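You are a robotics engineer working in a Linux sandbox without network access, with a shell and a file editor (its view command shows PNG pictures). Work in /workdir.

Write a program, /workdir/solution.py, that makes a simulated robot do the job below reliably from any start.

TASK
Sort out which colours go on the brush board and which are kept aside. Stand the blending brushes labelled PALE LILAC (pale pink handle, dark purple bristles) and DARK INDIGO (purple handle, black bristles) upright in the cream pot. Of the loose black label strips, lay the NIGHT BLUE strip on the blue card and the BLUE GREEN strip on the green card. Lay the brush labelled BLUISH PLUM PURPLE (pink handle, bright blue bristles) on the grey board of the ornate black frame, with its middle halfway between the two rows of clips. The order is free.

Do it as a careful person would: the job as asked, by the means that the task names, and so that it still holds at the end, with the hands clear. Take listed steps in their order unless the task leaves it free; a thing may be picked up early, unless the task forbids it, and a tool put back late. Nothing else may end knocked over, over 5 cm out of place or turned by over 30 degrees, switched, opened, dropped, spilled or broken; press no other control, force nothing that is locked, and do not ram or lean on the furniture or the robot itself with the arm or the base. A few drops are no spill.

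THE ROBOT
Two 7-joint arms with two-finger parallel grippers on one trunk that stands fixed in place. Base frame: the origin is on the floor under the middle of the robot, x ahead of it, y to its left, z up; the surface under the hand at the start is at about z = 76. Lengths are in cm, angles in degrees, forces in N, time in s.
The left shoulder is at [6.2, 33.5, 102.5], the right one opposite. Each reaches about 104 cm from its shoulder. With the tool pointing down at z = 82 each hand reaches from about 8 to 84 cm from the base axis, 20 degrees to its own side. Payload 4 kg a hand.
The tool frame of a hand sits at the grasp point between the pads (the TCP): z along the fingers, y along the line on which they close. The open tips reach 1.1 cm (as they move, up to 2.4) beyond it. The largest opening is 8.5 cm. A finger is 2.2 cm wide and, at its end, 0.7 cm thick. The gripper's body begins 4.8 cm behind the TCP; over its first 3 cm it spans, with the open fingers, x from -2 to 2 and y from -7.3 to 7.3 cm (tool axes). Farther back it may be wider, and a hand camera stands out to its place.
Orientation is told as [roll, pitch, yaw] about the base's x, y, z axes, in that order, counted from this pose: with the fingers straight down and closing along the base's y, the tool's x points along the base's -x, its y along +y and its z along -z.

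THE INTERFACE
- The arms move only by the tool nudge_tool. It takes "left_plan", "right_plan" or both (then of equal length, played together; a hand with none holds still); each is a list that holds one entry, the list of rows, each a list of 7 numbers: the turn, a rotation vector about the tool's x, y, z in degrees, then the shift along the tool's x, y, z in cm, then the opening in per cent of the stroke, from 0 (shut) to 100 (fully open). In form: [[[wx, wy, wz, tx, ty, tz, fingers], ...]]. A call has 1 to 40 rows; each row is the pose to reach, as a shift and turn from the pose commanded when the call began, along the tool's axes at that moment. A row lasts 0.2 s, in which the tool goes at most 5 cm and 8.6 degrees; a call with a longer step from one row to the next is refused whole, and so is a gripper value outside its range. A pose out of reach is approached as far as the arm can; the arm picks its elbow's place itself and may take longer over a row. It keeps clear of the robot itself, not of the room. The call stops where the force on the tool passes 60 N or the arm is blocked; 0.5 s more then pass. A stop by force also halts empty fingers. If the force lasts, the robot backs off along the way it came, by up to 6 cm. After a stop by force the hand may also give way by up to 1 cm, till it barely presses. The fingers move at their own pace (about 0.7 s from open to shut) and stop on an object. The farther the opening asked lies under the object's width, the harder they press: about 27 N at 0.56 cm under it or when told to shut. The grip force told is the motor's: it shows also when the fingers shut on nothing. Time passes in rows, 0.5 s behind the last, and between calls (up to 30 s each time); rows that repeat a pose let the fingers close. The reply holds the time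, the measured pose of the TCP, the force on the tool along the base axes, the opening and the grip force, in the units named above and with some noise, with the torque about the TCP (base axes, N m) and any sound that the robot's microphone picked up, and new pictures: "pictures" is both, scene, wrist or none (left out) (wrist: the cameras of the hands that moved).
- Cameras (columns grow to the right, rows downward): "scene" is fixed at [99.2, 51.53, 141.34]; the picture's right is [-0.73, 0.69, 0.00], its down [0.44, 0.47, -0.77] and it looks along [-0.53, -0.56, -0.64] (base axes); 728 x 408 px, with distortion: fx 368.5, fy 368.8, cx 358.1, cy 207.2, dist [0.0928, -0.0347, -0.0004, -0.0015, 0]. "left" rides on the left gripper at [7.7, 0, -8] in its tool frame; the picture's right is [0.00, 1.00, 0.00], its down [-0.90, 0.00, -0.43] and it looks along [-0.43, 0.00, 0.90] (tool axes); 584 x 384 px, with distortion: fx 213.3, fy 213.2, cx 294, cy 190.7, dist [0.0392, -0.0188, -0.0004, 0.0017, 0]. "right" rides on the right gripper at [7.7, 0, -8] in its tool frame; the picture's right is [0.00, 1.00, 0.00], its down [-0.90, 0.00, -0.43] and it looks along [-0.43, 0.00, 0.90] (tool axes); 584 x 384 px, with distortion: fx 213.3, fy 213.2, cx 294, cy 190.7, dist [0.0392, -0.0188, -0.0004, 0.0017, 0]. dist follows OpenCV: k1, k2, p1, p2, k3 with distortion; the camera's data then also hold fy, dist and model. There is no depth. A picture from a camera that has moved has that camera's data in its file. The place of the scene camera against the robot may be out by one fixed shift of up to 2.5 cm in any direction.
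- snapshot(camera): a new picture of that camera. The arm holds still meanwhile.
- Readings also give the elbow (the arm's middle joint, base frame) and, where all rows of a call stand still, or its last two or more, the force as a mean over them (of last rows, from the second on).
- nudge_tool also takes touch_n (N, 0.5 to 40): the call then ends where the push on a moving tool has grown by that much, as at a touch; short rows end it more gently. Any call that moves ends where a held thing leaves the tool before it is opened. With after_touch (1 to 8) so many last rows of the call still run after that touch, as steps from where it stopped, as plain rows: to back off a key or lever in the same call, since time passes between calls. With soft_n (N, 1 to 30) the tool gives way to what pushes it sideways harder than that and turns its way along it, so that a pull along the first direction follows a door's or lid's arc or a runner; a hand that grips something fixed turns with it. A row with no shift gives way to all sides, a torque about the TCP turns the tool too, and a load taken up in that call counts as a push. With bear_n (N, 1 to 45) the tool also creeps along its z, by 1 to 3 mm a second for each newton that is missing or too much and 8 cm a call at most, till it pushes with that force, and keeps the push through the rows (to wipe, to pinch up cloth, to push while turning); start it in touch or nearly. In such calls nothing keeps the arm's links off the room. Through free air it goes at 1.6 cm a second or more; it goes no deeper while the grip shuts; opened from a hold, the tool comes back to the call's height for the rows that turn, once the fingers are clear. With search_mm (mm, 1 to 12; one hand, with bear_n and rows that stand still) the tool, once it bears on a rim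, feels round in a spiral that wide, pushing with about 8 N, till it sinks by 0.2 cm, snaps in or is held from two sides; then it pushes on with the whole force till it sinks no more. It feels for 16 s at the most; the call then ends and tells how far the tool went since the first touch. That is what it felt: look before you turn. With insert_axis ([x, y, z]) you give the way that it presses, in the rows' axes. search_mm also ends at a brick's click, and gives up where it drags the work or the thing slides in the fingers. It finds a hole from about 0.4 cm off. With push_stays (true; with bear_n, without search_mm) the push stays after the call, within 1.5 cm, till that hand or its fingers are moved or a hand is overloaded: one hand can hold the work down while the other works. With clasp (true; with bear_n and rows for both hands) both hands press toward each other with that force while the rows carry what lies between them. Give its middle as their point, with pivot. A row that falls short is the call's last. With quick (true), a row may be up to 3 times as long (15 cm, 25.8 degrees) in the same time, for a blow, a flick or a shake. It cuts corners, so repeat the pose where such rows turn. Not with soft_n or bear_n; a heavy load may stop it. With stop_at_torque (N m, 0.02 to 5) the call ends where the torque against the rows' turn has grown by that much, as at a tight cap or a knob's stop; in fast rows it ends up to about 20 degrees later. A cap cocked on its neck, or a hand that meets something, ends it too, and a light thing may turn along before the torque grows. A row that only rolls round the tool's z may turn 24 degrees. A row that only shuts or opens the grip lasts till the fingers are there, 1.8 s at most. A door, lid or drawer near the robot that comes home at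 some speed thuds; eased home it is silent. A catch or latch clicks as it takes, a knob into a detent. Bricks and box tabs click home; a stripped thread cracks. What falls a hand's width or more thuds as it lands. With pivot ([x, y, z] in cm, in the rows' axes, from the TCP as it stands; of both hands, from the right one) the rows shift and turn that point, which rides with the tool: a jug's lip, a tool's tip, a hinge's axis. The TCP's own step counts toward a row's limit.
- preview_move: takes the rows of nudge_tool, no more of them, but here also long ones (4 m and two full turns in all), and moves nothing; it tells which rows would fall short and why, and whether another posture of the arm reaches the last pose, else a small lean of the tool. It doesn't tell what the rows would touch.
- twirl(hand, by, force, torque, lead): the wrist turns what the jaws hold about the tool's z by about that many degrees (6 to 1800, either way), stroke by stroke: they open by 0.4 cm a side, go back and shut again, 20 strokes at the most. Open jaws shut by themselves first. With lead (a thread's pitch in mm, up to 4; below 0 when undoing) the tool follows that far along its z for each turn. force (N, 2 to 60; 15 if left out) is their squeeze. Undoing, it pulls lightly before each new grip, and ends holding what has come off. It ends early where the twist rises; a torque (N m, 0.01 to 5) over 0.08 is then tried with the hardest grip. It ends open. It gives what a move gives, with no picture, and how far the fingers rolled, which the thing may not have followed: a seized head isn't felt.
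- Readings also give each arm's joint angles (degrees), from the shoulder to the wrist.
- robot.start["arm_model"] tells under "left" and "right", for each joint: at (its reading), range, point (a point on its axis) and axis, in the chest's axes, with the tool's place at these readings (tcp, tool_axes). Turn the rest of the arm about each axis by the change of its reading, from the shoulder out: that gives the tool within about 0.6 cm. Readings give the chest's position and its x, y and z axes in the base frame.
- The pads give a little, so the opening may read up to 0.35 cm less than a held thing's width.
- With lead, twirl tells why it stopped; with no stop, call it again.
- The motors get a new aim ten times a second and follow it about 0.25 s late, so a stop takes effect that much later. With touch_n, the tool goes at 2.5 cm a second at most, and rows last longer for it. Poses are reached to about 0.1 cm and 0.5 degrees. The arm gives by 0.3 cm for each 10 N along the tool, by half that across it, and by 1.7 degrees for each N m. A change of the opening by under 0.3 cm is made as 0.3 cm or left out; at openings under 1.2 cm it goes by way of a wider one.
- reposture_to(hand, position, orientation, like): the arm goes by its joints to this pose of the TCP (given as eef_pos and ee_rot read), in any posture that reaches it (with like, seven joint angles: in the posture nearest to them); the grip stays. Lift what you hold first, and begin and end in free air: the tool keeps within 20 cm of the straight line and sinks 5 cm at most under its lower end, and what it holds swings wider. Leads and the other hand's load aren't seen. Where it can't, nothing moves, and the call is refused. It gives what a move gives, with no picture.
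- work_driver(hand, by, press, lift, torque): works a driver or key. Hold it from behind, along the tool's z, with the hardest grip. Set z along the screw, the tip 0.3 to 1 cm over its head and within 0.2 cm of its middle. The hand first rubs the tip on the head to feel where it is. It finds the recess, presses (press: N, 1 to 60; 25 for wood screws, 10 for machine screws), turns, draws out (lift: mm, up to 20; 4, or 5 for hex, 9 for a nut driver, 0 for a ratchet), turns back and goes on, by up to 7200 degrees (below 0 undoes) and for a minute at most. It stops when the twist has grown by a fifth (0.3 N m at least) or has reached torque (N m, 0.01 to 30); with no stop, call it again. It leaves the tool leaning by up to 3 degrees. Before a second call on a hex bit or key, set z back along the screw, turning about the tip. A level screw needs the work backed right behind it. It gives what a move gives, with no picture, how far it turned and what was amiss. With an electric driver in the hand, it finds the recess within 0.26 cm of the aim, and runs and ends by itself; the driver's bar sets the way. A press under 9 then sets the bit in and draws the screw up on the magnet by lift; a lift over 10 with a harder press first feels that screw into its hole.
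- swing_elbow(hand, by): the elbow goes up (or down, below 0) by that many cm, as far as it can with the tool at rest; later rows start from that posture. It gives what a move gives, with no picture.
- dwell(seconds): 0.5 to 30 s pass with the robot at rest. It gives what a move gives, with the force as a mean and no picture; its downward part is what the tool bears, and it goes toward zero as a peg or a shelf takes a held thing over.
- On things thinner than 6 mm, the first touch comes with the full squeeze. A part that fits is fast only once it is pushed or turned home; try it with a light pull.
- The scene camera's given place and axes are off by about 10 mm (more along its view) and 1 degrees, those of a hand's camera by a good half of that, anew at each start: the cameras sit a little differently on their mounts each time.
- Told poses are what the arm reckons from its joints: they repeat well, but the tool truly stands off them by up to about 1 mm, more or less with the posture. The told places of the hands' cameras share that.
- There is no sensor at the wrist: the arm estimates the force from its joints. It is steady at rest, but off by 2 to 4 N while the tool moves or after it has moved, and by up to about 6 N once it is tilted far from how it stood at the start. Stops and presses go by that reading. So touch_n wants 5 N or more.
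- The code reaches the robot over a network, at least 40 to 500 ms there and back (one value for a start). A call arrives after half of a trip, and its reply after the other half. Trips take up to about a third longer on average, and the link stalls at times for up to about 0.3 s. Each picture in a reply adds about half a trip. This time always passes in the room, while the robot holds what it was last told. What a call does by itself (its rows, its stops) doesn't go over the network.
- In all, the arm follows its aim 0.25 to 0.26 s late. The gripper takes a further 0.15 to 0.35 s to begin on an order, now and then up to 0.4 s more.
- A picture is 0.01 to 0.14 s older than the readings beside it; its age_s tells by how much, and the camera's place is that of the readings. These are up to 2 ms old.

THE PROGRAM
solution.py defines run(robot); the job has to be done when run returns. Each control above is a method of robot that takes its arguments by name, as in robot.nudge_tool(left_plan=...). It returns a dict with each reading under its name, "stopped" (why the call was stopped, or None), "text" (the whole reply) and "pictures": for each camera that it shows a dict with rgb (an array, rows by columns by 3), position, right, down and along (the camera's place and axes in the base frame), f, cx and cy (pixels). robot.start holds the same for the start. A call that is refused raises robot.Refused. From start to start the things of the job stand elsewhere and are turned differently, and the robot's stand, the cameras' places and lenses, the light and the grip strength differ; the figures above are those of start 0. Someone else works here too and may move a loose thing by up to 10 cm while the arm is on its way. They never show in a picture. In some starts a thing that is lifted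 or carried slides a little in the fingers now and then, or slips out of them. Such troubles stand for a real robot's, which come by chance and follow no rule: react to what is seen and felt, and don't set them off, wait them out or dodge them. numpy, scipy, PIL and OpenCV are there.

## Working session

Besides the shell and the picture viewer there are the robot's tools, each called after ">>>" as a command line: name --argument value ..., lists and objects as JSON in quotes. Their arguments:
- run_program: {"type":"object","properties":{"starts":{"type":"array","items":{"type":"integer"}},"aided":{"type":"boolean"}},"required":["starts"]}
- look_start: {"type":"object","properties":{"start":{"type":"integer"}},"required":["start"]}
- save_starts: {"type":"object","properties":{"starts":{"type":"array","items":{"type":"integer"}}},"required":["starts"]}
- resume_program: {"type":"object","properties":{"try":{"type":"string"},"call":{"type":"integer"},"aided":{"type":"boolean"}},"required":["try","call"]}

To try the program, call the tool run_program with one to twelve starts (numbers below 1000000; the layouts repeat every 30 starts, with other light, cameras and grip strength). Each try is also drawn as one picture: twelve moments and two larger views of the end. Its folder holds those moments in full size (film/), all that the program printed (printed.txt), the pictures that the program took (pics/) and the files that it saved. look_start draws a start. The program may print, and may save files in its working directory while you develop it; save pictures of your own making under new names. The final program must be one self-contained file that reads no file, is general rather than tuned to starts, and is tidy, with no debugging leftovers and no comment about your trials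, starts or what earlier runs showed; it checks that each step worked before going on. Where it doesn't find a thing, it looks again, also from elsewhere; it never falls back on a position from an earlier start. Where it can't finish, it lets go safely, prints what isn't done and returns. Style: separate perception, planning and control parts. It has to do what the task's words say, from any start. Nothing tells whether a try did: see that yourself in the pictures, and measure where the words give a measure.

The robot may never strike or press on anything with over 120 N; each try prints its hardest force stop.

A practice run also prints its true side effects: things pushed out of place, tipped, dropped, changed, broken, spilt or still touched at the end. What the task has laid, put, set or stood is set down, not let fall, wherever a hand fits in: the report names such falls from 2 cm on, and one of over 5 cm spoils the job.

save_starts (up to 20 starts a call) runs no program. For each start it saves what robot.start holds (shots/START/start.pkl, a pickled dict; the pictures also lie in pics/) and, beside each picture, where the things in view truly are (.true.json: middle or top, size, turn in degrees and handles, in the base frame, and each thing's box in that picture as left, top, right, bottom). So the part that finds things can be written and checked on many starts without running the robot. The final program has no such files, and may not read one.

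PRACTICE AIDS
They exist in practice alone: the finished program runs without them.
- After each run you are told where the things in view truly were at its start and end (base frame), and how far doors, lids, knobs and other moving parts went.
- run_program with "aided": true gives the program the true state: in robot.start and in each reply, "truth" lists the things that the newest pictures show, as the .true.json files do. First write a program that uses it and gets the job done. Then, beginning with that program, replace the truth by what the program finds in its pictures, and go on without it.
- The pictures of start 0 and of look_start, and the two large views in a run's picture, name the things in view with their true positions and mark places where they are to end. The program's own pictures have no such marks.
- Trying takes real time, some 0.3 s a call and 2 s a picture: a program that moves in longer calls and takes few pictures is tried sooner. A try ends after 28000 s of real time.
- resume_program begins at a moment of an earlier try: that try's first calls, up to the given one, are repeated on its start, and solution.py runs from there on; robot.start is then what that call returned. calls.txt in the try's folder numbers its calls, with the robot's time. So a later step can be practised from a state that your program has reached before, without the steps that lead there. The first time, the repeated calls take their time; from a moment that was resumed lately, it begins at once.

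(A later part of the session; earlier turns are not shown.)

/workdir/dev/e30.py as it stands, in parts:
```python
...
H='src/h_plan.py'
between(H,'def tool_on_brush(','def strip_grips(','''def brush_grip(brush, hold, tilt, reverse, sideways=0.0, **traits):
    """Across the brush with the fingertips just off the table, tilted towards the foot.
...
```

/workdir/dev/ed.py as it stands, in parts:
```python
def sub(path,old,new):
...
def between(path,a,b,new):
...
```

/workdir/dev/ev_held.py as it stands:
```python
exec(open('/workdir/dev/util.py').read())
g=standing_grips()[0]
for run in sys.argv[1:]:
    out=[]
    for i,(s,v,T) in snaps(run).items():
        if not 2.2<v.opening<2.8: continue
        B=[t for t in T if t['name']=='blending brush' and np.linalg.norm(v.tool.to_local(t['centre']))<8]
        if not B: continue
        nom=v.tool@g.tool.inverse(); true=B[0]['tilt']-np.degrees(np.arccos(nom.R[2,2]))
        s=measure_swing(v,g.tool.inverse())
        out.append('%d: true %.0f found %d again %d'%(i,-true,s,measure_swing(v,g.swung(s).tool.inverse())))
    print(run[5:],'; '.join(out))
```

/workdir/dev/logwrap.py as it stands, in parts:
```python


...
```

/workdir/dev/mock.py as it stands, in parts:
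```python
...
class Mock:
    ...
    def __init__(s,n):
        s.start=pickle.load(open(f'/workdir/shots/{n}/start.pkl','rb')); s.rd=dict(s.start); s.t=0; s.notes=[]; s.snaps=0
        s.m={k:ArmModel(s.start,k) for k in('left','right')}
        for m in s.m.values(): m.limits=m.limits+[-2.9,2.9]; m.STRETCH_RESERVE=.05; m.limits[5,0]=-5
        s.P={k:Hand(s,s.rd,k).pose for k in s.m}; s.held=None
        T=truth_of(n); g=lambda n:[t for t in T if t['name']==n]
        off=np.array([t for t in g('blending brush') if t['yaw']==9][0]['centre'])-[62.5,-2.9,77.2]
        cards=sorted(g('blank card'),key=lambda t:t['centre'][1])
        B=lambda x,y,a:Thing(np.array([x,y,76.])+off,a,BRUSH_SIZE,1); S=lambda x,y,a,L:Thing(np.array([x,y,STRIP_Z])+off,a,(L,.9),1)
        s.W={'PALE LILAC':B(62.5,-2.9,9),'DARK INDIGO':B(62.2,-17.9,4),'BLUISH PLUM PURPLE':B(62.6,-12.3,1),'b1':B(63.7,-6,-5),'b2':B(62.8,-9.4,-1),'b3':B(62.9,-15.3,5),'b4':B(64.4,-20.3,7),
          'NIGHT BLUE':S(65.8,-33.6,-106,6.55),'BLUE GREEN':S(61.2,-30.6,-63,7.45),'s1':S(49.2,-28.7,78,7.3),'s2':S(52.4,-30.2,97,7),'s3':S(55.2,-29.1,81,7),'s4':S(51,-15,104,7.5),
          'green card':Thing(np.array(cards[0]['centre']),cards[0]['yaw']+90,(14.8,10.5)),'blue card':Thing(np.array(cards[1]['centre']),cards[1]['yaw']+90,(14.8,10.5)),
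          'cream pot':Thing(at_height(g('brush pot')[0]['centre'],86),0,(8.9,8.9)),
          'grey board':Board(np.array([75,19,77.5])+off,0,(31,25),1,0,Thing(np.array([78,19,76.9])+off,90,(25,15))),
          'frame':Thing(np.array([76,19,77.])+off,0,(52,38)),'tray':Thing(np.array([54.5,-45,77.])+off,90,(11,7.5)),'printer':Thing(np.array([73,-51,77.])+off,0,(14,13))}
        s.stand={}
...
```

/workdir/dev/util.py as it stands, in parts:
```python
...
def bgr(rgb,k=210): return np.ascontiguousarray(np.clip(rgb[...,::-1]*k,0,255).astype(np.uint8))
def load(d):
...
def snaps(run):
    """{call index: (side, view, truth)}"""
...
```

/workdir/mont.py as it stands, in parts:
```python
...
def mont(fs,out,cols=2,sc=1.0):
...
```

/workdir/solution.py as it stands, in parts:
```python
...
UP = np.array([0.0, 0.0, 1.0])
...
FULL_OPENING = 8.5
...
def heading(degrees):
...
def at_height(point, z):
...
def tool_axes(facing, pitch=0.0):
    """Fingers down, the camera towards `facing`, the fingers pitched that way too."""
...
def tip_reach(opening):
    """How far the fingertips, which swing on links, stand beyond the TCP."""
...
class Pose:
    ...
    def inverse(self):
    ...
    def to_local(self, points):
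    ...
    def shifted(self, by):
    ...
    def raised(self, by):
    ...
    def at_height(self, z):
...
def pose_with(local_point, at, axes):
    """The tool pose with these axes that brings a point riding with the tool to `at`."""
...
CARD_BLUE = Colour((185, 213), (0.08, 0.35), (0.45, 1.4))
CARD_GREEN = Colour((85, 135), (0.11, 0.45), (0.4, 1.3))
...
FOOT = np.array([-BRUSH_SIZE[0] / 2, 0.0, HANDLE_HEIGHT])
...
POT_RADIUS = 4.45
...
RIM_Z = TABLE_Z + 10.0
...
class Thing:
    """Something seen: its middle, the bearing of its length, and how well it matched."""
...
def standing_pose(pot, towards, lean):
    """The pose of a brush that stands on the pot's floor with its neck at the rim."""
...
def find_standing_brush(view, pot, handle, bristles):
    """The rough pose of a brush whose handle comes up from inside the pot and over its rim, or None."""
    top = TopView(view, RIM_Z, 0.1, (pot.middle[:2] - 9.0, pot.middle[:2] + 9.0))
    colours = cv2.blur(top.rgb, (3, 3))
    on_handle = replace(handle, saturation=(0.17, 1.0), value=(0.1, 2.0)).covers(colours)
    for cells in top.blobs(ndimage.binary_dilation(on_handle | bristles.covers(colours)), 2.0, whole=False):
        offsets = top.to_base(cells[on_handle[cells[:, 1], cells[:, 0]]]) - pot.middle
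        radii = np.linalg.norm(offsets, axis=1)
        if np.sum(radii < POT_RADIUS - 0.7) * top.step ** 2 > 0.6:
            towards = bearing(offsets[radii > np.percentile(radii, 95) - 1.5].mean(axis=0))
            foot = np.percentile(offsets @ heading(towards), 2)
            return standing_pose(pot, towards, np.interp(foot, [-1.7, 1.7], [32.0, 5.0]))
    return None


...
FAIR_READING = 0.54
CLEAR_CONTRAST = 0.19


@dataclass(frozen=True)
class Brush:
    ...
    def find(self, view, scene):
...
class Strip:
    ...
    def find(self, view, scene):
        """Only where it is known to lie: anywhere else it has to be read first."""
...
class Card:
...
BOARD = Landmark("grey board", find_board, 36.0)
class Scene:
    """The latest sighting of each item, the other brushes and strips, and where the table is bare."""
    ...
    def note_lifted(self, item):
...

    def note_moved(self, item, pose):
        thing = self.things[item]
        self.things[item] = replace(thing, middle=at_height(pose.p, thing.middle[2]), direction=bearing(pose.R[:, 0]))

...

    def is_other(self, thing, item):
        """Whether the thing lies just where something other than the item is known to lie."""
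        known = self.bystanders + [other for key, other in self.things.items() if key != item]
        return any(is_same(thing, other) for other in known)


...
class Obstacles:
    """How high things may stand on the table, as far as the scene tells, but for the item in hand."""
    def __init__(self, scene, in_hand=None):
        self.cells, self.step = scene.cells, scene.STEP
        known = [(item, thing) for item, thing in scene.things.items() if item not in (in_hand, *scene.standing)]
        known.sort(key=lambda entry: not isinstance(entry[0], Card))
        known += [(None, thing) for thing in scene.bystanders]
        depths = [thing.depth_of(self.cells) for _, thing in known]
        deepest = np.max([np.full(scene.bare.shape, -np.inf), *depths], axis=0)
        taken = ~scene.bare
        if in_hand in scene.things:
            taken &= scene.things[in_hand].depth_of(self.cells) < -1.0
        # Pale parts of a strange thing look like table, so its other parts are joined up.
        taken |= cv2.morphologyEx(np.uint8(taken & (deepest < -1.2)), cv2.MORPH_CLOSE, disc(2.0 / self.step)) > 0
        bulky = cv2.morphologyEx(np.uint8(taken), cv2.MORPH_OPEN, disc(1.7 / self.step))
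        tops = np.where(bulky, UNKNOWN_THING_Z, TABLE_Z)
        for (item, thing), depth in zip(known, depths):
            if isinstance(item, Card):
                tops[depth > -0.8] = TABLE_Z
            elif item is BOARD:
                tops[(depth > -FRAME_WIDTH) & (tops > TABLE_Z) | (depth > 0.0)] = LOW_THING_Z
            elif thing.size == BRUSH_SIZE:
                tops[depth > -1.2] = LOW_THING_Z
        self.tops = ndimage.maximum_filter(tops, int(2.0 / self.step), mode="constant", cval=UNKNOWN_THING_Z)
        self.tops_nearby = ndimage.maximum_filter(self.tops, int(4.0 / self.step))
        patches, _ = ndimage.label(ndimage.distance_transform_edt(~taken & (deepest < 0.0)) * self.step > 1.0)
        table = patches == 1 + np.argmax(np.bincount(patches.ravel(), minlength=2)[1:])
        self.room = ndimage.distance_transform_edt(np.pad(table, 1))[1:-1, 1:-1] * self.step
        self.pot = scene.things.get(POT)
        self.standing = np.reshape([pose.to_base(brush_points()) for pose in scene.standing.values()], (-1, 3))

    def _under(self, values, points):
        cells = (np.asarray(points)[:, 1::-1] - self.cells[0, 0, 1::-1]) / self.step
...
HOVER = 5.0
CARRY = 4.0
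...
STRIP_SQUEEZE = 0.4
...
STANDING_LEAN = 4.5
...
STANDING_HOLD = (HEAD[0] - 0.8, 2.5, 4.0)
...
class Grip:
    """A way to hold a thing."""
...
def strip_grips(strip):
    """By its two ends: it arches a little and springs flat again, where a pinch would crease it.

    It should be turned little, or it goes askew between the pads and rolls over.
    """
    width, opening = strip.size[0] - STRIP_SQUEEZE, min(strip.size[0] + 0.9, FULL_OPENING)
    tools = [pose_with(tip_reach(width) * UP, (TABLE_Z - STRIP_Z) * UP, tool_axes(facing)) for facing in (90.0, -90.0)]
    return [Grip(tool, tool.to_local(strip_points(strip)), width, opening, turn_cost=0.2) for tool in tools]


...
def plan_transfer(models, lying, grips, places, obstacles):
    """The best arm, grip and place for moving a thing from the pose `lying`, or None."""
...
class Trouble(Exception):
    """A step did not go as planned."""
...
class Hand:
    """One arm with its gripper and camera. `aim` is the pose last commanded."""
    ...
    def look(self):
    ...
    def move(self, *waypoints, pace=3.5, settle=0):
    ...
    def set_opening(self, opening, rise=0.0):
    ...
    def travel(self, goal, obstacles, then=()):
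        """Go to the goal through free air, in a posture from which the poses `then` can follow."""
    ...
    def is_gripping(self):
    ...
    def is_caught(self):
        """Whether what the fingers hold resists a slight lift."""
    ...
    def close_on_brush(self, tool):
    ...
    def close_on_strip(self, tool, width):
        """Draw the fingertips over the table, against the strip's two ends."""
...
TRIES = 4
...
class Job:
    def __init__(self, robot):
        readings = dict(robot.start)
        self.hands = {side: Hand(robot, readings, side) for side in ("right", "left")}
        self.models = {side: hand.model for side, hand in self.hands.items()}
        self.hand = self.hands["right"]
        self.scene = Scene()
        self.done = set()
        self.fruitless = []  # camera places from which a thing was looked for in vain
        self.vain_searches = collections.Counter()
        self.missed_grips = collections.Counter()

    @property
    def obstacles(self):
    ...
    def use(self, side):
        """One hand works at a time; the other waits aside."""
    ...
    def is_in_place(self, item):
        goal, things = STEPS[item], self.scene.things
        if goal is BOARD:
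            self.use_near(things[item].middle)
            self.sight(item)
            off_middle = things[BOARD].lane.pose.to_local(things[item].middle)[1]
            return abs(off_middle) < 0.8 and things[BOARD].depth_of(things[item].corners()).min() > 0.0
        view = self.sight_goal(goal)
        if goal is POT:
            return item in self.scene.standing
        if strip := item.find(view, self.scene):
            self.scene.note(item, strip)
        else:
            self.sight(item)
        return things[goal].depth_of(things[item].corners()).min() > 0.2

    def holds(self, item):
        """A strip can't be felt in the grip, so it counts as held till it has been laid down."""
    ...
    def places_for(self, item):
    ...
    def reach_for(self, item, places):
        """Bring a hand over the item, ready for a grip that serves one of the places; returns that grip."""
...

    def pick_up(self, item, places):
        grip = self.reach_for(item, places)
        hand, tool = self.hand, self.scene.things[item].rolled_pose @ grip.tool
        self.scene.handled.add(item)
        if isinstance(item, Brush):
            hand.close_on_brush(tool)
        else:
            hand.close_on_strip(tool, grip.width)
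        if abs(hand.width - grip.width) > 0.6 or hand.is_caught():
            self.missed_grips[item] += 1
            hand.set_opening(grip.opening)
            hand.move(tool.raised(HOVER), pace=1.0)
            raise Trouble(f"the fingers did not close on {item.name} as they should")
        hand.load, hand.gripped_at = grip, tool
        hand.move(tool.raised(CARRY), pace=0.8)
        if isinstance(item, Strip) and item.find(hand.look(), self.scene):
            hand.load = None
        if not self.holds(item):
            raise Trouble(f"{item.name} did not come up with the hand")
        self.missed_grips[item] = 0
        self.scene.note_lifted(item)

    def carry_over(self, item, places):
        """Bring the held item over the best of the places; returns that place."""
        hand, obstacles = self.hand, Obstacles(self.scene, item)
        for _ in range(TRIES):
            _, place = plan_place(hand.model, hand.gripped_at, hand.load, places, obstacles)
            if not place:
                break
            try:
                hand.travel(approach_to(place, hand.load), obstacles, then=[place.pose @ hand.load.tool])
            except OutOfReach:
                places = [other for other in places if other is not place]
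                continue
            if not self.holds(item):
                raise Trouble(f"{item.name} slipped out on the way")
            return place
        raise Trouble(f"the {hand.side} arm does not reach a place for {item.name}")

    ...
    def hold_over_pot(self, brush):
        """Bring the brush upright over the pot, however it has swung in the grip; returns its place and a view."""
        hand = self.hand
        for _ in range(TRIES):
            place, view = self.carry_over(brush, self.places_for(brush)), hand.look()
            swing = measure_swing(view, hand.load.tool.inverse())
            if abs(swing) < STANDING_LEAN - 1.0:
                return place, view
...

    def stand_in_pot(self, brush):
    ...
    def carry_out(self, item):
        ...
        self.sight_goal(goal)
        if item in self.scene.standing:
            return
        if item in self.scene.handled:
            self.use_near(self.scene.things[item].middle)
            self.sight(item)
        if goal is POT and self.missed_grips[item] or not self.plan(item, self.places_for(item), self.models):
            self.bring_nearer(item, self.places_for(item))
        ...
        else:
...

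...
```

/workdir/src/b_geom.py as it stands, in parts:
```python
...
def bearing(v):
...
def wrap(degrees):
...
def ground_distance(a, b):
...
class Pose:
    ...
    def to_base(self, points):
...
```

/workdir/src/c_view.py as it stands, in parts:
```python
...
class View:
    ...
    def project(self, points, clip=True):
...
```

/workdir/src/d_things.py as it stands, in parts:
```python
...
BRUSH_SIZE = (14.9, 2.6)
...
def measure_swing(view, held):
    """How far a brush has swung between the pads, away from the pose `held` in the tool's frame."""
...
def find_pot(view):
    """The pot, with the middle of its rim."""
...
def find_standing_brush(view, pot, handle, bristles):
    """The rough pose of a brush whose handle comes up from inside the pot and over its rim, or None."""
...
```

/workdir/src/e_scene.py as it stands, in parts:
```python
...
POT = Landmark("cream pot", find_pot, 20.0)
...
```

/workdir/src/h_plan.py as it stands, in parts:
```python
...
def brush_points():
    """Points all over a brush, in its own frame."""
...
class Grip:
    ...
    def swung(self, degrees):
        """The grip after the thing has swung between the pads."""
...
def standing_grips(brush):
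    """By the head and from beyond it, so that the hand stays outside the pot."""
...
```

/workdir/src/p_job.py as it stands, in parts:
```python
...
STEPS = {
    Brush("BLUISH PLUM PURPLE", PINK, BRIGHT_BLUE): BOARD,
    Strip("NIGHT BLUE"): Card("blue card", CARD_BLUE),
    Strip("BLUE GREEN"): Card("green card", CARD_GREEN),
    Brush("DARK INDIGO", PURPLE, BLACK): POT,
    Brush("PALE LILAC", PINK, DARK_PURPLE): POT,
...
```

View /workdir/v/m.png

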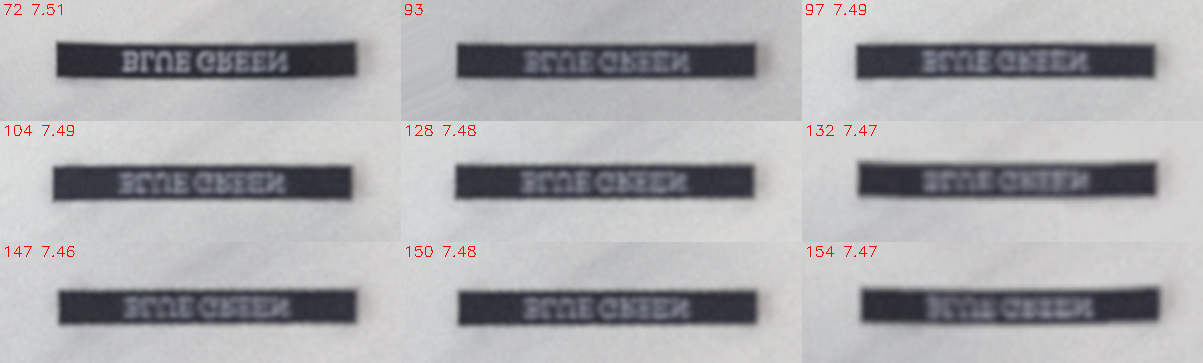

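```bash
cd /workdir; sed -i 's/standing_grips()/standing_grips(Thing(np.zeros(3),0,BRUSH_SIZE))/' dev/ev_held.py; (OMP_NUM_THREADS=1 python dev/ev_held.py runs/027_* runs/024_* > /tmp/h.txt 2>&1 &) ; python - <<'E'
exec(open('/workdir/dev/util.py').read())
for run in sorted(glob.glob('runs/02[347]_*')):
    L=load(run); out=[]
    for i,(n,kw,r) in enumerate(L):
        if n=='nudge_tool' and 'touch_n' in kw and 'refused' not in r:
            s='left' if 'left_plan' in kw else 'right'; c=kw[s+'_plan'][0][-1][-1]*.085
            if c>7 and 'touch_n' not in L[i+1][1] and L[i+1][1][s+'_plan'][0][-1][-1]<90:
                r2=L[i+1][2]
                out.append('%.2f:%.2f>%.2f F%.0f, %.2f:%.2f F%.0f'%(c,L[i-1][2][s+'_gripper_width'],r[s+'_gripper_width'],r[s+'_wrist_force'][2],L[i+1][1][s+'_plan'][0][-1][-1]*.085,r2[s+'_gripper_width'],r2[s+'_wrist_force'][2]))
    print(run[5:],' | '.join(out))
L=load('runs/027_start18'); print(L[135][2]['text'][:900])
E
sleep 20; cat /tmp/h.txt
```

```text
023_start13 7.59:7.63>7.63 F1, 6.29:6.36 F4 | 8.48:8.52>8.52 F2, 7.18:7.24 F3
023_start15 7.55:7.60>7.64 F-1, 6.25:6.28 F2 | 8.42:8.48>7.96 F2, 7.12:7.20 F5
023_start22 7.52:7.52>7.52 F2, 6.22:6.25 F4 | 8.40:8.51>7.96 F6, 7.10:7.04 F10
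023_start25 7.53:7.52>7.52 F2, 6.23:6.23 F3 | 8.40:8.51>8.49 F3, 7.10:7.13 F4
023_start26 7.52:7.51>7.51 F3, 6.22:6.25 F4 | 8.40:8.51>8.03 F5, 7.10:7.10 F7
023_start29 7.60:7.63>7.63 F0, 6.30:6.36 F2 | 8.49:8.52>8.52 F1, 7.19:7.25 F5
024_start10 7.65:7.72>7.72 F1, 6.35:6.40 F4 | 8.50:8.52>8.52 F-1, 7.22:7.28 F1
024_start12 7.66:7.71>7.75 F2, 6.36:6.42 F4 | 8.50:8.51>8.51 F3, 7.22:7.26 F5
024_start14 7.56:7.63>7.63 F3, 6.26:6.36 F4 | 8.43:8.52>8.52 F2, 7.13:7.15 F5
024_start16 7.59:7.61>7.63 F0, 6.29:6.17 F3 | 8.48:8.52>8.52 F0, 7.18:7.27 F3
024_start17 7.62:7.64>7.64 F4, 6.32:6.36 F5 | 8.49:8.52>8.52 F1, 7.19:6.28 F7 | 8.50:8.52>8.52 F-0, 7.20:7.24 F3
024_start18 7.52:7.53>7.53 F1, 6.22:6.23 F4 | 8.41:8.53>7.97 F3, 7.11:7.07 F8
024_start19 7.62:7.59>7.66 F1, 6.32:6.37 F5 | 8.50:8.51>8.51 F2, 7.20:7.23 F5
024_start29 7.61:7.63>7.63 F-1, 6.31:6.36 F2 | 8.48:8.52>8.52 F2, 7.18:7.03 F4
027_start18 7.52:7.53>7.53 F3, 6.22:6.23 F4 | 8.38:8.53>7.56 F8, 7.08:6.29 F12 | 8.38:8.37>8.40 F2, 7.08:7.13 F5
027_start47 7.57:7.60>7.63 F0, 6.27:6.12 F3 | 8.44:8.53>8.53 F1, 7.14:7.16 F4
time: 249.2
left_eef_pos: [30.01, 65.99, 107.98]
left_ee_rot: [-0.2, -0.1, 119.8]
left_wrist_force: [1.0, 0.7, -1.6]
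left_wrist_torque: [-0.11, 0.22, -0.1]
left_gripper_width: 8.53
left_finger_force: 0.1
left_joint angles: [-51.9, 13.1, 2.8, 85.2, -0.6, 81.5, 115.0]
left_elbow: [11.49, 40.9, 143.49]
right_eef_pos: [61.38, -30.61, 77.42]
right_ee_rot: [0.0, 0.1, -153.1]
right_wrist_force: [-1.6, -1.8, 7.5]
right_wrist_torque: [0.18, 0.23, 0.0]
right_gripper_width: 7.56
right_finger_force: 2.9
right_joint angles: [-2.2, 50.4, -8.1, 82.3, 8.3, 47.9, 18.3]
right_elbow: [38.31, -34.79, 129.38]
right joints allow a turn about the tool's z of: [240.0, -190.0]
chest position: [-0.02, 0.01, 102.49]
chest axes: [[1.0, 0.0, 0.0001], [0.0, 1.0, -0.0001], [-0.0001, 0.0001, 1.0]]
stopped in row 10 (right hand): the force on the tool changed by as much as was asked; the commanded pose now lies on the r
```

```bash
cd /workdir; sleep 30; cat /tmp/h.txt; cat runs/017_start0/printed.txt runs/017_start25/printed.txt | cut -c1-100 | head -40
```

```text
027_start18 210: true -0 found 1 again 0; 263: true 1 found 1 again 0
027_start47 181: true -0 found 0 again 0; 234: true -3 found -2 again 0
024_start10 179: true 1 found 1 again 0; 227: true -0 found 2 again 0
024_start12 198: true 0 found 1 again 0; 252: true 0 found 1 again 0
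024_start14 214: true -0 found 0 again 0; 265: true -1 found -1 again 0
024_start16 172: true 1 found 0 again 0; 221: true 0 found 1 again 0
024_start17 242: true -0 found 0 again 0; 566: true -3 found 1 again 0
024_start18 286: true 1 found 1 again 0; 339: true -13 found -11 again 0; 342: true -12 found -10 again 0
024_start19 173: true -0 found 1 again 0; 225: true -20 found -20 again 0; 228: true -21 found -20 again 0
024_start29 172: true -0 found 0 again 0; 226: true 1 found 1 again 0
width 2.57 right 34.68193325506977 {'name': 'blending brush', 'centre': [37.9, 2.1, 81.2], 'size': [
(4.5, 0, 0) [(5, 5, 6), (5, 5, 5), (4, 4, 5)]
(4.5, 0, 1) [(5, 5, 5), (5, 5, 5), (4, 5, 5)]
(4.5, 0.15, 0) [(4, 4, 4), (4, 4, 5), (4, 4, 4)]
(4.5, 0.15, 1) [(4, 4, 4), (4, 4, 4), (4, 4, 4)]
(9, 0, 0) [(9, 9, 10), (9, 9, 9), (9, 9, 9)]
(9, 0, 1) [(9, 10, 10), (9, 9, 9), (9, 9, 9)]
(9, 0.15, 0) [(9, 9, 9), (9, 9, 32), (9, 9, 9)]
(9, 0.15, 1) [(9, 9, 9), (9, 9, 9), (9, 8, 8)]
width 2.55 left 32.21380133768519 {'name': 'blending brush', 'centre': [46.0, 14.0, 81.2], 'size': [
(4.5, 0, 0) [(4, 4, 4), (4, 4, 5), (5, 5, 5)]
(4.5, 0, 1) [(5, 6, 6), (5, 6, 6), (4, 6, 6)]
(4.5, 0.15, 0) [(4, 4, 5), (5, 5, 5), (4, 4, 5)]
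(4.5, 0.15, 1) [(5, 5, 5), (4, 6, 6), (4, 5, 5)]
(9, 0, 0) [(9, 9, 10), (9, 9, 10), (8, 8, 32)]
(9, 0, 1) [(8, 10, 10), (9, 9, 9), (9, 10, 10)]
(9, 0.15, 0) [(9, 9, 8), (9, 9, 9), (10, 10, 10)]
(9, 0.15, 1) [(10, 10, 10), (9, 9, 9), (9, 9, 9)]
```

```bash
cd /workdir; cat > dev/ev_stand.py <<'E'
exec(open('/workdir/dev/util.py').read())
items=[k for k in STEPS if STEPS[k] is POT]; ims=[]
for run in sys.argv[1:]:
    out=[]
    for i,(s,v,T) in snaps(run).items():
        if v.opening<8: continue
        B=[t for t in T if t['name']=='blending brush' and 81.5<t['centre'][2]<85]; P=[t for t in T if t['name']=='brush pot']
        if not B or not P or ground_distance(v.camera.p,P[0]['centre'])>7 or v.camera.p[2]>114: continue
        pot=find_pot(v)
        if not pot: continue
        F=[p for it in items if (p:=find_standing_brush(v,pot,it.handle,it.bristles))]
        for t in B:
            p=min(F,key=lambda p:np.linalg.norm(p.to_base([0,0,1.2])-t['centre']),default=None)
            slid=t['centre'][2]<83.5
            lean=p and np.degrees(np.arccos(p.R[2,0]))
            if slid or not p or lean>12:
                out.append('%d z%.1f t%d: '%(i,t['centre'][2],t['tilt'])+('%.0f/%.0f'%(lean,wrap(bearing(p.R[:,0])-t['yaw'])) if p else '-'))
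                if sum(o.split()[1]==out[-1].split()[1] for o in out)<3:
                    im=bgr(v.rgb); c=v.project(pot.middle).astype(int)
                    for q in v.project(p.to_base(brush_points())).astype(int) if p else []: cv2.circle(im,tuple(q),0,(0,255,0),-1)
                    im=cv2.resize(cv2.getRectSubPix(im,(190,190),tuple(map(float,c))),None,fx=1.5,fy=1.5); cv2.putText(im,run[-2:]+' '+out[-1],(2,14),0,.5,(0,0,255)); ims.append(im)
    print(run[5:],' | '.join(out)[:300])
mont(ims[:15],'v/m.png',5,1)
E
OMP_NUM_THREADS=1 python dev/ev_stand.py runs/027_* runs/025_* runs/023_* runs/024_start17
```

```text
027_start18 
027_start47 245 z82.7 t122: 24/-1 | 248 z82.7 t122: 24/-1 | 251 z82.7 t122: 24/-1
025_start21 
025_start23 
025_start24 362 z82.9 t53: 32/4 | 365 z82.9 t53: 32/5 | 419 z82.9 t53: 32/-0 | 422 z82.9 t53: 32/0 | 425 z82.9 t53: 32/1
025_start27 363 z82.7 t122: 24/-0 | 366 z82.7 t122: 24/-1 | 409 z83.2 t105: 32/-170 | 409 z82.8 t114: 28/-16 | 412 z83.2 t105: 32/-174 | 412 z82.8 t114: 27/-16 | 416 z83.2 t105: 32/-174 | 416 z82.8 t114: 27/-17 | 419 z83.2 t105: 32/-174 | 419 z82.8 t114: 27/-17
025_start28 
023_start13 
023_start15 249 z82.7 t122: 24/1 | 252 z82.7 t122: 25/-0 | 255 z82.7 t122: 25/-0
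023_start22 
023_start25 
023_start26 
023_start29 184 z82.7 t122: 25/-1 | 187 z82.7 t122: 25/-1 | 238 z82.7 t120: 25/8 | 241 z82.7 t120: 24/8 | 245 z82.7 t120: 24/8
024_start17 
```

View /workdir/v/m.png

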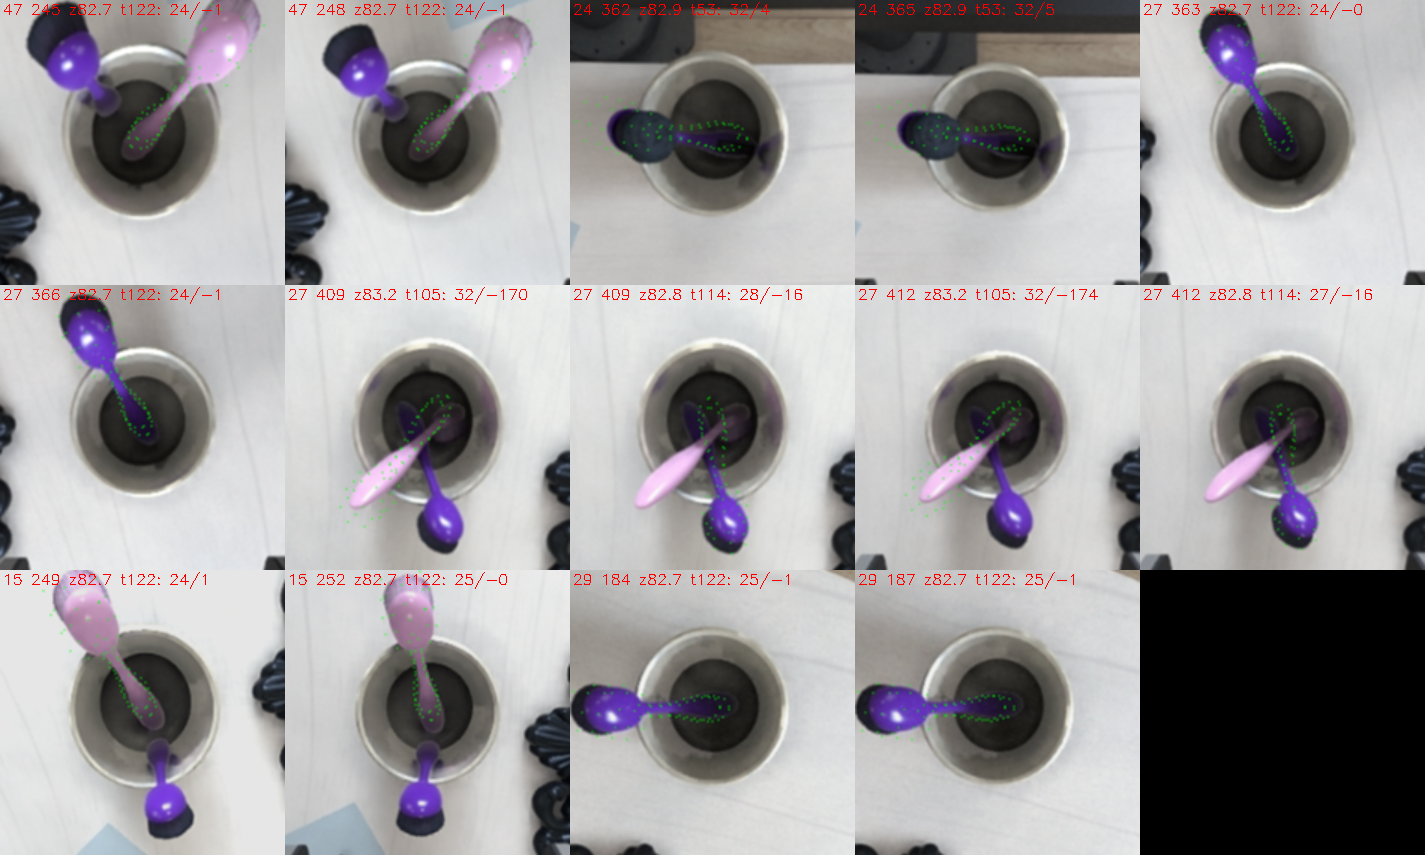

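```bash
cd /workdir; grep -q MARK6 dev/e30.py || cat >> dev/e30.py <<'E'
# MARK6
sub(H,'''    width, opening = strip.size[0] - STRIP_SQUEEZE, min(strip.size[0] + 0.9, FULL_OPENING)
''','''    width, opening = strip.size[0] - STRIP_SQUEEZE, strip.size[0] + 0.9
    opening = opening if opening < FULL_OPENING - 0.4 else FULL_OPENING  # the jaws make no finer step
''')
sub(D,"np.interp(foot, [-1.7, 1.7], [32.0, 5.0])","np.interp(foot, [-0.7, 1.7], [32.0, 5.0])")
sub(S,'''    def is_other(self''','''    def stands_upright(self, brush):
        return brush in self.standing and self.standing[brush].R[2, 0] > np.cos(np.radians(UPRIGHT_WITHIN))

    def is_other(self''')
sub(S,"CLEAR_CONTRAST = 0.19\n","CLEAR_CONTRAST = 0.19\nUPRIGHT_WITHIN = 20.0\n")
sub(H,'''        self.standing = np.reshape([pose.to_base(brush_points()) for pose in scene.standing.values()], (-1, 3))
''','''        self.standing = np.reshape([pose.to_base(brush_points())
                                    for item, pose in scene.standing.items() if item is not in_hand], (-1, 3))
''')
sub(H,'''def strip_grips(''','''def righting_grips(pot, leaning):
    """From above, by what juts over the rim of a brush that leans across the pot."""
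    towards = bearing(leaning.R[:, 0])
    tips = pot.middle + (POT_RADIUS + 0.9) * heading(towards) + 0.7 * UP
    grips = []
    for opening in (5.0, 4.0):
        tool = leaning.inverse() @ pose_with(tip_reach(1.0) * UP, tips, tool_axes(towards + 180.0))
        grips.append(Grip(tool, tool.to_local(brush_points()), STANDING_HOLD[1], opening, cost=-opening))
    return grips


def strip_grips(''')
sub(J,"        self.missed_grips = collections.Counter()\n","        self.missed_grips = collections.Counter()\n        self.rightings = collections.Counter()\n")
sub(J,"            return item in self.scene.standing\n","            return self.scene.stands_upright(item)\n")
sub(J,"if abs(swing) < STANDING_LEAN - 1.0:","if 2.0 < STANDING_LEAN - swing < 6.0:")
between(J,'    def pick_up(','    def carry_over(','''    def give_up_grip(self, item, grip, tool):
        self.hand.set_opening(grip.opening)
        self.hand.move(tool.raised(HOVER), pace=1.0)
        raise Trouble(f"the fingers did not close on {item.name} as they should")

    def pick_up(self, item, places):
        grip = self.reach_for(item, places)
        hand, tool = self.hand, self.scene.things[item].rolled_pose @ grip.tool
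        self.scene.handled.add(item)
        if isinstance(item, Brush):
            hand.close_on_brush(tool)
        else:
            hand.close_on_strip(tool, grip.width)
        if abs(hand.width - grip.width) > 0.6 or hand.is_caught():
            self.missed_grips[item] += 1
            self.give_up_grip(item, grip, tool)
        hand.load, hand.gripped_at = grip, tool
        hand.move(tool.raised(CARRY), pace=0.8)
        if isinstance(item, Strip) and item.find(hand.look(), self.scene):
            hand.load = None
        if not self.holds(item):
            raise Trouble(f"{item.name} did not come up with the hand")
        self.missed_grips[item] = 0
        self.scene.note_lifted(item)

    def draw_from_pot(self, brush):
        """Take hold of a brush that leans across the pot, and draw it up along its length."""
        leaning, pot = self.scene.standing[brush], self.scene.things[POT]
        plan = plan_transfer(self.models, leaning, righting_grips(pot, leaning), self.places_for(brush),
                             Obstacles(self.scene, brush))
        self.rightings[brush] += 1
        if not plan or self.rightings[brush] > TRIES:
            raise Trouble(f"{brush.name} is in the pot, but leans")
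        self.use(plan.side)
        hand, tool = self.hand, leaning @ plan.grip.tool
        hand.set_opening(plan.grip.opening)
        hand.travel(tool.raised(2 * HOVER), self.obstacles, then=[tool])
        if (seen := find_pot(hand.look())) and ground_distance(seen.middle, pot.middle) > 0.8:
            raise Trouble("the pot has moved")
        hand.close_on_brush(tool)
        if not hand.is_gripping() or hand.is_caught():
            self.give_up_grip(brush, plan.grip, tool)
        hand.load, hand.gripped_at = plan.grip, tool
        self.scene.note_drawn_out(brush)
        hand.move(tool.shifted(CARRY * leaning.R[:, 0] + 0.5 * UP), pace=0.5)
        if hand.width < plan.grip.width - 0.5:
            raise Trouble(f"{brush.name} stood head down")

''')
sub(S,'''    def note_moved(''','''    def note_drawn_out(self, brush):
        """It is held from behind, so it can be laid down only on its bristles."""
        del self.standing[brush]
        self.things[brush] = replace(self.things[brush], roll=180)

    def note_moved(''')
sub(J,'''        if item in self.scene.standing:
            return
''','''        if item in self.scene.standing:
            if not self.scene.stands_upright(item):
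                self.draw_from_pot(item)
                self.stand_in_pot(item)
            return
''')
E
python dev/e30.py; awk 'length>120{print FILENAME": "FNR}' src/*.py
cat > dev/potonly.py <<'E'


# development only: the two pot brushes, each first released so that its foot slides
for _k in list(STEPS):
    if STEPS[_k] is not POT: del STEPS[_k]
_leave0 = Hand.leave_standing
_n = {'calls': 0}
def _leave(self):
    _n['calls'] += 1
    if self.load.needs_room and _n.get('spoiled', 0) < 2:
        _n['spoiled'] = _n.get('spoiled', 0) + 1
        brush = self.aim @ self.load.tool.inverse()
        towards = bearing(brush.R[:, 2]); centre = brush.to_base(FOOT) - 2.8 * heading(towards)
        goal = standing_pose(Thing(at_height(centre, RIM_Z), 0, (9, 9)), towards, 27.0) @ self.load.tool
        try: self.move(self.aim.raised(1.5), goal.raised(1.5), goal.raised(0.4), pace=0.5)
        except Trouble as t: print('spoil', t)
        print('SPOILED')
    _leave0(self)
Hand.leave_standing = _leave
_survey0 = Scene.note_survey
Scene.note_survey = lambda self, items, views: _survey0(self, {*items, BOARD, Card("blue card", CARD_BLUE), Card("green card", CARD_GREEN)}, views)
E
cat src/*.py dev/potonly.py dev/logwrap.py > solution.py; python -c "import solution"
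```

```text
(no output)
```

>>> run_program --starts '[17,5,8]' --aided true

```text
start 17: the program ran to its end; ended at 1047 s after 587 calls; force stops 0; side effects: none; picture: runs/028_start17/film.png
truly, at the start (base frame, cm): blending brush middle [62.5, 2.1, 77.2], turned 9.0 degrees; brush pot middle [38.9, 19.5, 81.0], turned 10.0 degrees; blending brush middle [62.2, -12.9, 77.2], turned 4.0 degrees; label strip middle [65.8, -28.6, 76.1], its own corners [[66.3, -25.3, 76.3], [64.5, -31.6, 76.3], [65.3, -31.9, 76.3], [67.1, -25.6, 76.3]], 100% lying open; blank card middle [28.8, 5.3, 76.0], turned -81.0 degrees; label strip middle [61.2, -25.6, 76.1], its own corners [[59.1, -22.5, 76.1], [62.5, -29.1, 76.1], [63.3, -28.7, 76.1], [59.9, -22.1, 76.1]], 100% lying open; blank card middle [36.8, -25.1, 76.0], turned 45.0 degrees; blending brush middle [62.6, -7.3, 77.2], turned 1.0 degrees; board middle top [79.5, 24.0, 76.9], turned -90.0 degrees; label strip middle [49.2, -23.7, 76.0], its own corners [[49.5, -20.0, 76.1], [48.0, -27.2, 76.1], [48.9, -27.4, 76.1], [50.4, -20.2, 76.1]], 100% lying open; label strip middle [52.4, -25.2, 76.1], its own corners [[51.5, -21.8, 76.2], [52.4, -28.7, 76.2], [53.3, -28.6, 76.2], [52.4, -21.7, 76.2]], 100% lying open; label strip middle [51.0, -10.0, 76.0], its own corners [[49.7, -6.5, 76.1], [51.5, -13.7, 76.1], [52.3, -13.5, 76.1], [50.5, -6.3, 76.1]], 100% lying open; label strip middle [55.2, -24.1, 76.1], its own corners [[55.3, -20.6, 76.2], [54.2, -27.5, 76.3], [55.1, -27.6, 76.3], [56.2, -20.7, 76.2]], 100% lying open; blending brush middle [67.2, 14.6, 78.1], turned -1.0 degrees; loose clip tongue middle [55.7, -36.7, 77.1], turned to -0.0 degrees (shut 0.0, open 28.0); blending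 brush middle [63.7, -1.0, 77.2], turned -5.0 degrees
truly, at the end (base frame, cm): blending brush middle [42.1, 22.3, 84.0], turned 40.0 degrees; brush pot middle [38.9, 19.5, 81.0], turned 10.0 degrees; blending brush middle [36.6, 16.1, 83.9], turned -113.0 degrees; label strip middle [65.8, -28.6, 76.1], its own corners [[66.3, -25.3, 76.3], [64.5, -31.6, 76.3], [65.3, -31.9, 76.3], [67.1, -25.6, 76.3]], 100% lying open; blank card middle [28.8, 5.3, 76.0], turned -81.0 degrees; label strip middle [61.2, -25.6, 76.1], its own corners [[59.1, -22.5, 76.1], [62.5, -29.1, 76.1], [63.3, -28.7, 76.1], [59.9, -22.1, 76.1]], 100% lying open; blank card middle [36.8, -25.1, 76.0], turned 45.0 degrees; blending brush middle [62.6, -7.3, 77.2], turned 1.0 degrees; board middle top [79.5, 24.0, 76.9], turned -90.0 degrees; blank card middle [60.0, 71.5, 76.0], turned -86.0 degrees
truly, parts that move: loose clip tongue turns from 0 (shut) to 28 (open) degrees: -0 at the start, -0 to -0 on the way, -0 at the end; loose clip tongue turns from 0 (shut) to 28 (open) degrees: -0 at the start, -0 to -0 on the way, -0 at the end; loose clip tongue turns from 0 (shut) to 28 (open) degrees: -0 at the start, -0 to -0 on the way, -0 at the end; sixth lower clip tongue turns from 0 (shut) to 28 (open) degrees: -0 at the start, -0 to -0 on the way, -0 at the end; third lower clip tongue turns from 0 (shut) to 28 (open) degrees: -0 at the start, -0 to -0 on the way, -0 at the end; fourth lower clip tongue turns from 0 (shut) to 28 (open) degrees: -0 at the start, -0 to -0 on the way, -0 at the end; fifth lower clip tongue turns from 0 (shut) to 28 (open) degrees: -0 at the start, -0 to -0 on the way, -0 at the end; second lower clip tongue turns from 0 (shut) to 28 (open) degrees: -0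 at the start, -0 to -0 on the way, -0 at the end
SPOILED
PALE LILAC: PALE LILAC does not keep still in the grip
PALE LILAC: PALE LILAC does not keep still in the grip
PALE LILAC: PALE LILAC does not keep still in the grip
PALE LILAC: PALE LILAC does not keep still in the grip
PALE LILAC: PALE LILAC does not keep still in the grip
PALE LILAC: PALE LILAC does not keep still in the grip
PALE LILAC: PALE LILAC does not keep still in the grip
PALE LILAC: PALE LILAC does not keep still in the grip
PALE LILAC: PALE LILAC does not keep still in the grip
SPOILED
done: DARK INDIGO to the cream pot
done: PALE LILAC to the cream pot

start 5: the program ran to its end; ended at 430 s after 205 calls; force stops 0; side effects: none; picture: runs/028_start5/film.png
truly, at the start (base frame, cm): blending brush middle [62.5, 7.1, 77.2], turned 9.0 degrees; brush pot middle [27.8, 28.3, 81.0], turned -63.0 degrees; blending brush middle [62.2, -7.9, 77.2], turned 4.0 degrees; label strip middle [65.8, -23.6, 76.1], its own corners [[66.3, -20.3, 76.3], [64.5, -26.6, 76.3], [65.3, -26.9, 76.3], [67.1, -20.6, 76.3]], 100% lying open; blank card middle [30.2, 8.8, 76.0], turned 30.0 degrees; label strip middle [61.2, -20.6, 76.1], its own corners [[59.1, -17.5, 76.1], [62.5, -24.2, 76.1], [63.3, -23.7, 76.1], [59.9, -17.1, 76.1]], 100% lying open; blank card middle [35.5, -21.5, 76.0], turned -157.0 degrees; blending brush middle [62.6, -2.3, 77.2], turned 1.0 degrees; board middle top [79.5, 29.0, 76.9], turned -90.0 degrees; label strip middle [49.2, -18.7, 76.0], its own corners [[49.5, -15.0, 76.1], [48.0, -22.2, 76.1], [48.9, -22.4, 76.1], [50.4, -15.2, 76.1]], 100% lying open; label strip middle [52.4, -20.2, 76.1], its own corners [[51.5, -16.8, 76.2], [52.4, -23.7, 76.2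], [53.3, -23.6, 76.2], [52.4, -16.7, 76.2]], 100% lying open; label strip middle [55.2, -19.1, 76.1], its own corners [[55.3, -15.6, 76.2], [54.2, -22.5, 76.3], [55.1, -22.6, 76.3], [56.2, -15.7, 76.2]], 100% lying open; label strip middle [51.0, -5.0, 76.0], its own corners [[49.7, -1.5, 76.1], [51.5, -8.8, 76.1], [52.3, -8.5, 76.1], [50.5, -1.3, 76.1]], 100% lying open; loose clip tongue middle [55.7, -31.7, 77.1], turned to -0.0 degrees (shut 0.0, open 28.0); loose clip tongue middle [53.0, -34.8, 77.1], turned to -0.0 degrees (shut 0.0, open 28.0); adhesive clip middle [55.7, -31.8, 76.5], turned -78.0 degrees
truly, at the end (base frame, cm): blending brush middle [27.1, 32.4, 84.0], turned 103.0 degrees; brush pot middle [27.8, 28.3, 81.0], turned -63.0 degrees; blending brush middle [23.9, 26.8, 84.0], turned -178.0 degrees; label strip middle [65.8, -23.6, 76.1], its own corners [[66.3, -20.3, 76.3], [64.5, -26.6, 76.3], [65.3, -26.9, 76.3], [67.1, -20.6, 76.3]], 100% lying open; blank card middle [30.2, 8.8, 76.0], turned 30.0 degrees; label strip middle [61.2, -20.6, 76.1], its own corners [[59.1, -17.5, 76.1], [62.5, -24.2, 76.1], [63.3, -23.7, 76.1], [59.9, -17.1, 76.1]], 100% lying open; blank card middle [35.5, -21.5, 76.0], turned -157.0 degrees; blending brush middle [62.6, -2.3, 77.2], turned 1.0 degrees; board middle top [79.5, 29.0, 76.9], turned -90.0 degrees
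truly, parts that move: loose clip tongue turns from 0 (shut) to 28 (open) degrees: -0 at the start, -0 to -0 on the way, -0 at the end; loose clip tongue turns from 0 (shut) to 28 (open) degrees: -0 at the start, -0 to -0 on the way, -0 at the end; loose clip tongue turns from 0 (shut) to 28 (open) degrees: -0 at the start, -0 to -0 on the way, -0 at the end; fifth lower clip tongue turns from 0 (shut) to 28 (open) degrees: -0 at the start, -0 to -0 on the way, -0 at the end; sixth lower clip tongue turns from 0 (shut) to 28 (open) degrees: -0 at the start, -0 to -0 on the way, -0 at the end; fourth lower clip tongue turns from 0 (shut) to 28 (open) degrees: -0 at the start, -0 to -0 on the way, -0 at the end; third lower clip tongue turns from 0 (shut) to 28 (open) degrees: -0 at the start, -0 to -0 on the way, -0 at the end; second lower clip tongue turns from 0 (shut) to 28 (open) degrees: -0 at the start, -0 to -0 on the way, -0 at the end
SPOILED
SPOILED
done: DARK INDIGO to the cream pot
done: PALE LILAC to the cream pot

start 8: the program ran to its end; ended at 411 s after 216 calls; force stops 0; side effects: none; picture: runs/028_start8/film.png
truly, at the start (base frame, cm): blending brush middle [62.5, 7.1, 77.2], turned 9.0 degrees; brush pot middle [32.1, 14.6, 81.0], turned -46.0 degrees; blending brush middle [62.2, -7.9, 77.2], turned 4.0 degrees; label strip middle [65.8, -23.6, 76.1], its own corners [[66.3, -20.3, 76.3], [64.5, -26.6, 76.3], [65.3, -26.9, 76.3], [67.1, -20.6, 76.3]], 100% lying open; blank card middle [33.0, -1.0, 76.0], turned -68.0 degrees; label strip middle [61.2, -20.6, 76.1], its own corners [[59.1, -17.5, 76.1], [62.5, -24.2, 76.1], [63.3, -23.7, 76.1], [59.9, -17.1, 76.1]], 100% lying open; blank card middle [35.7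, -29.9, 76.0], turned -97.0 degrees; blending brush middle [62.6, -2.3, 77.2], turned 1.0 degrees; board middle top [79.5, 29.0, 76.9], turned -90.0 degrees; label strip middle [49.2, -18.7, 76.0], its own corners [[49.5, -15.0, 76.1], [48.0, -22.2, 76.1], [48.9, -22.4, 76.1], [50.4, -15.2, 76.1]], 100% lying open; label strip middle [52.4, -20.2, 76.1], its own corners [[51.5, -16.8, 76.2], [52.4, -23.7, 76.2], [53.3, -23.6, 76.2], [52.4, -16.7, 76.2]], 100% lying open; label strip middle [55.2, -19.1, 76.1], its own corners [[55.3, -15.6, 76.2], [54.2, -22.5, 76.3], [55.1, -22.6, 76.3], [56.2, -15.7, 76.2]], 100% lying open; loose clip tongue middle [55.7, -31.7, 77.1], turned to -0.0 degrees (shut 0.0, open 28.0); loose clip tongue middle [53.0, -34.8, 77.1], turned to -0.0 degrees (shut 0.0, open 28.0); adhesive clip middle [55.7, -31.8, 76.5], turned -78.0 degrees; adhesive clip middle [53.1, -34.8, 76.5], turned -10.0 degrees
truly, at the end (base frame, cm): blending brush middle [34.8, 17.9, 84.0], turned 49.0 degrees; brush pot middle [32.1, 14.6, 81.0], turned -46.0 degrees; blending brush middle [29.8, 11.0, 84.0], turned -149.0 degrees; label strip middle [65.8, -23.6, 76.1], its own corners [[66.3, -20.3, 76.3], [64.5, -26.6, 76.3], [65.3, -26.9, 76.3], [67.1, -20.6, 76.3]], 100% lying open; blank card middle [33.0, -1.0, 76.0], turned -68.0 degrees; label strip middle [61.2, -20.6, 76.1], its own corners [[59.1, -17.5, 76.1], [62.5, -24.2, 76.1], [63.3, -23.7, 76.1], [59.9, -17.1, 76.1]], 100% lying open; blank card middle [35.7, -29.9, 76.0], turned -97.0 degrees; blending brush middle [62.6, -2.3, 77.2], turned 1.0 degrees; board middle top [79.5, 29.0, 76.9], turned -90.0 degrees
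truly, parts that move: loose clip tongue turns from 0 (shut) to 28 (open) degrees: -0 at the start, -0 to -0 on the way, -0 at the end; loose clip tongue turns from 0 (shut) to 28 (open) degrees: -0 at the start, -0 to -0 on the way, -0 at the end; loose clip tongue turns from 0 (shut) to 28 (open) degrees: -0 at the start, -0 to -0 on the way, -0 at the end; fifth lower clip tongue turns from 0 (shut) to 28 (open) degrees: -0 at the start, -0 to -0 on the way, -0 at the end; fourth lower clip tongue turns from 0 (shut) to 28 (open) degrees: -0 at the start, -0 to -0 on the way, -0 at the end; third lower clip tongue turns from 0 (shut) to 28 (open) degrees: -0 at the start, -0 to -0 on the way, -0 at the end; second lower clip tongue turns from 0 (shut) to 28 (open) degrees: -0 at the start, -0 to -0 on the way, -0 at the end; sixth lower clip tongue turns from 0 (shut) to 28 (open) degrees: -0 at the start, -0 to -0 on the way, -0 at the end
SPOILED
SPOILED
done: DARK INDIGO to the cream pot
done: PALE LILAC to the cream pot
```

```bash
cd /workdir; python - <<'E'
exec(open('/workdir/dev/util.py').read())
g=standing_grips(Thing(np.zeros(3),0,BRUSH_SIZE))[0]; ims=[]; out=[]; last=-9
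for i,(s,v,T) in snaps('runs/028_start17').items():
    if not 2.2<v.opening<2.8: continue
    B=[t for t in T if t['name']=='blending brush' and np.linalg.norm(v.tool.to_local(t['centre']))<8]
    if i-last>6: cur=g; tot=0; first=True
    last=i
    nom=v.tool@g.tool.inverse(); true=B[0]['tilt']-np.degrees(np.arccos(nom.R[2,2]))
    sw=measure_swing(v,cur.tool.inverse()); cur=cur.swung(sw); tot+=sw
    out.append('%d: %.0f/%d'%(i,-true,tot))
    if len(ims)<14:
        im=bgr(v.rgb)
        for q in v.project(v.tool.to_base(cur.points[:24])).astype(int): cv2.circle(im,tuple(q),0,(0,255,0),-1)
        im=cv2.resize(im[40:280,245:345],None,fx=2,fy=2); cv2.putText(im,out[-1],(2,14),0,.5,(0,0,255)); ims.append(im)
print(' | '.join(out)); mont(ims,'v/m.png',7,1)
E
```

```text
72: -0/1 | 108: -17/3 | 161: -0/-14 | 164: -1/0 | 167: -0/-15 | 170: -0/0 | 201: -0/-15 | 204: -0/1 | 207: -0/-16 | 210: -0/-1 | 240: -2/-16 | 243: -2/-2 | 246: -1/-16 | 249: -1/-2 | 279: -0/-14 | 282: -0/2 | 285: -1/-14 | 288: -0/2 | 321: -0/-14 | 324: -0/2 | 327: -0/-14 | 330: -0/2 | 363: -0/-15 | 366: -1/0 | 369: -1/-15 | 372: -1/0 | 408: 0/-14 | 412: 0/2 | 415: 0/-14 | 418: 0/2 | 450: -1/-15 | 453: -1/0 | 456: -1/-15 | 459: -0/1 | 490: -0/-14 | 493: -1/0 | 496: -1/-15 | 499: -1/0 | 529: -20/-13 | 532: -20/-29 | 536: -20/-19 | 539: -19/-17 | 567: -17/4
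```

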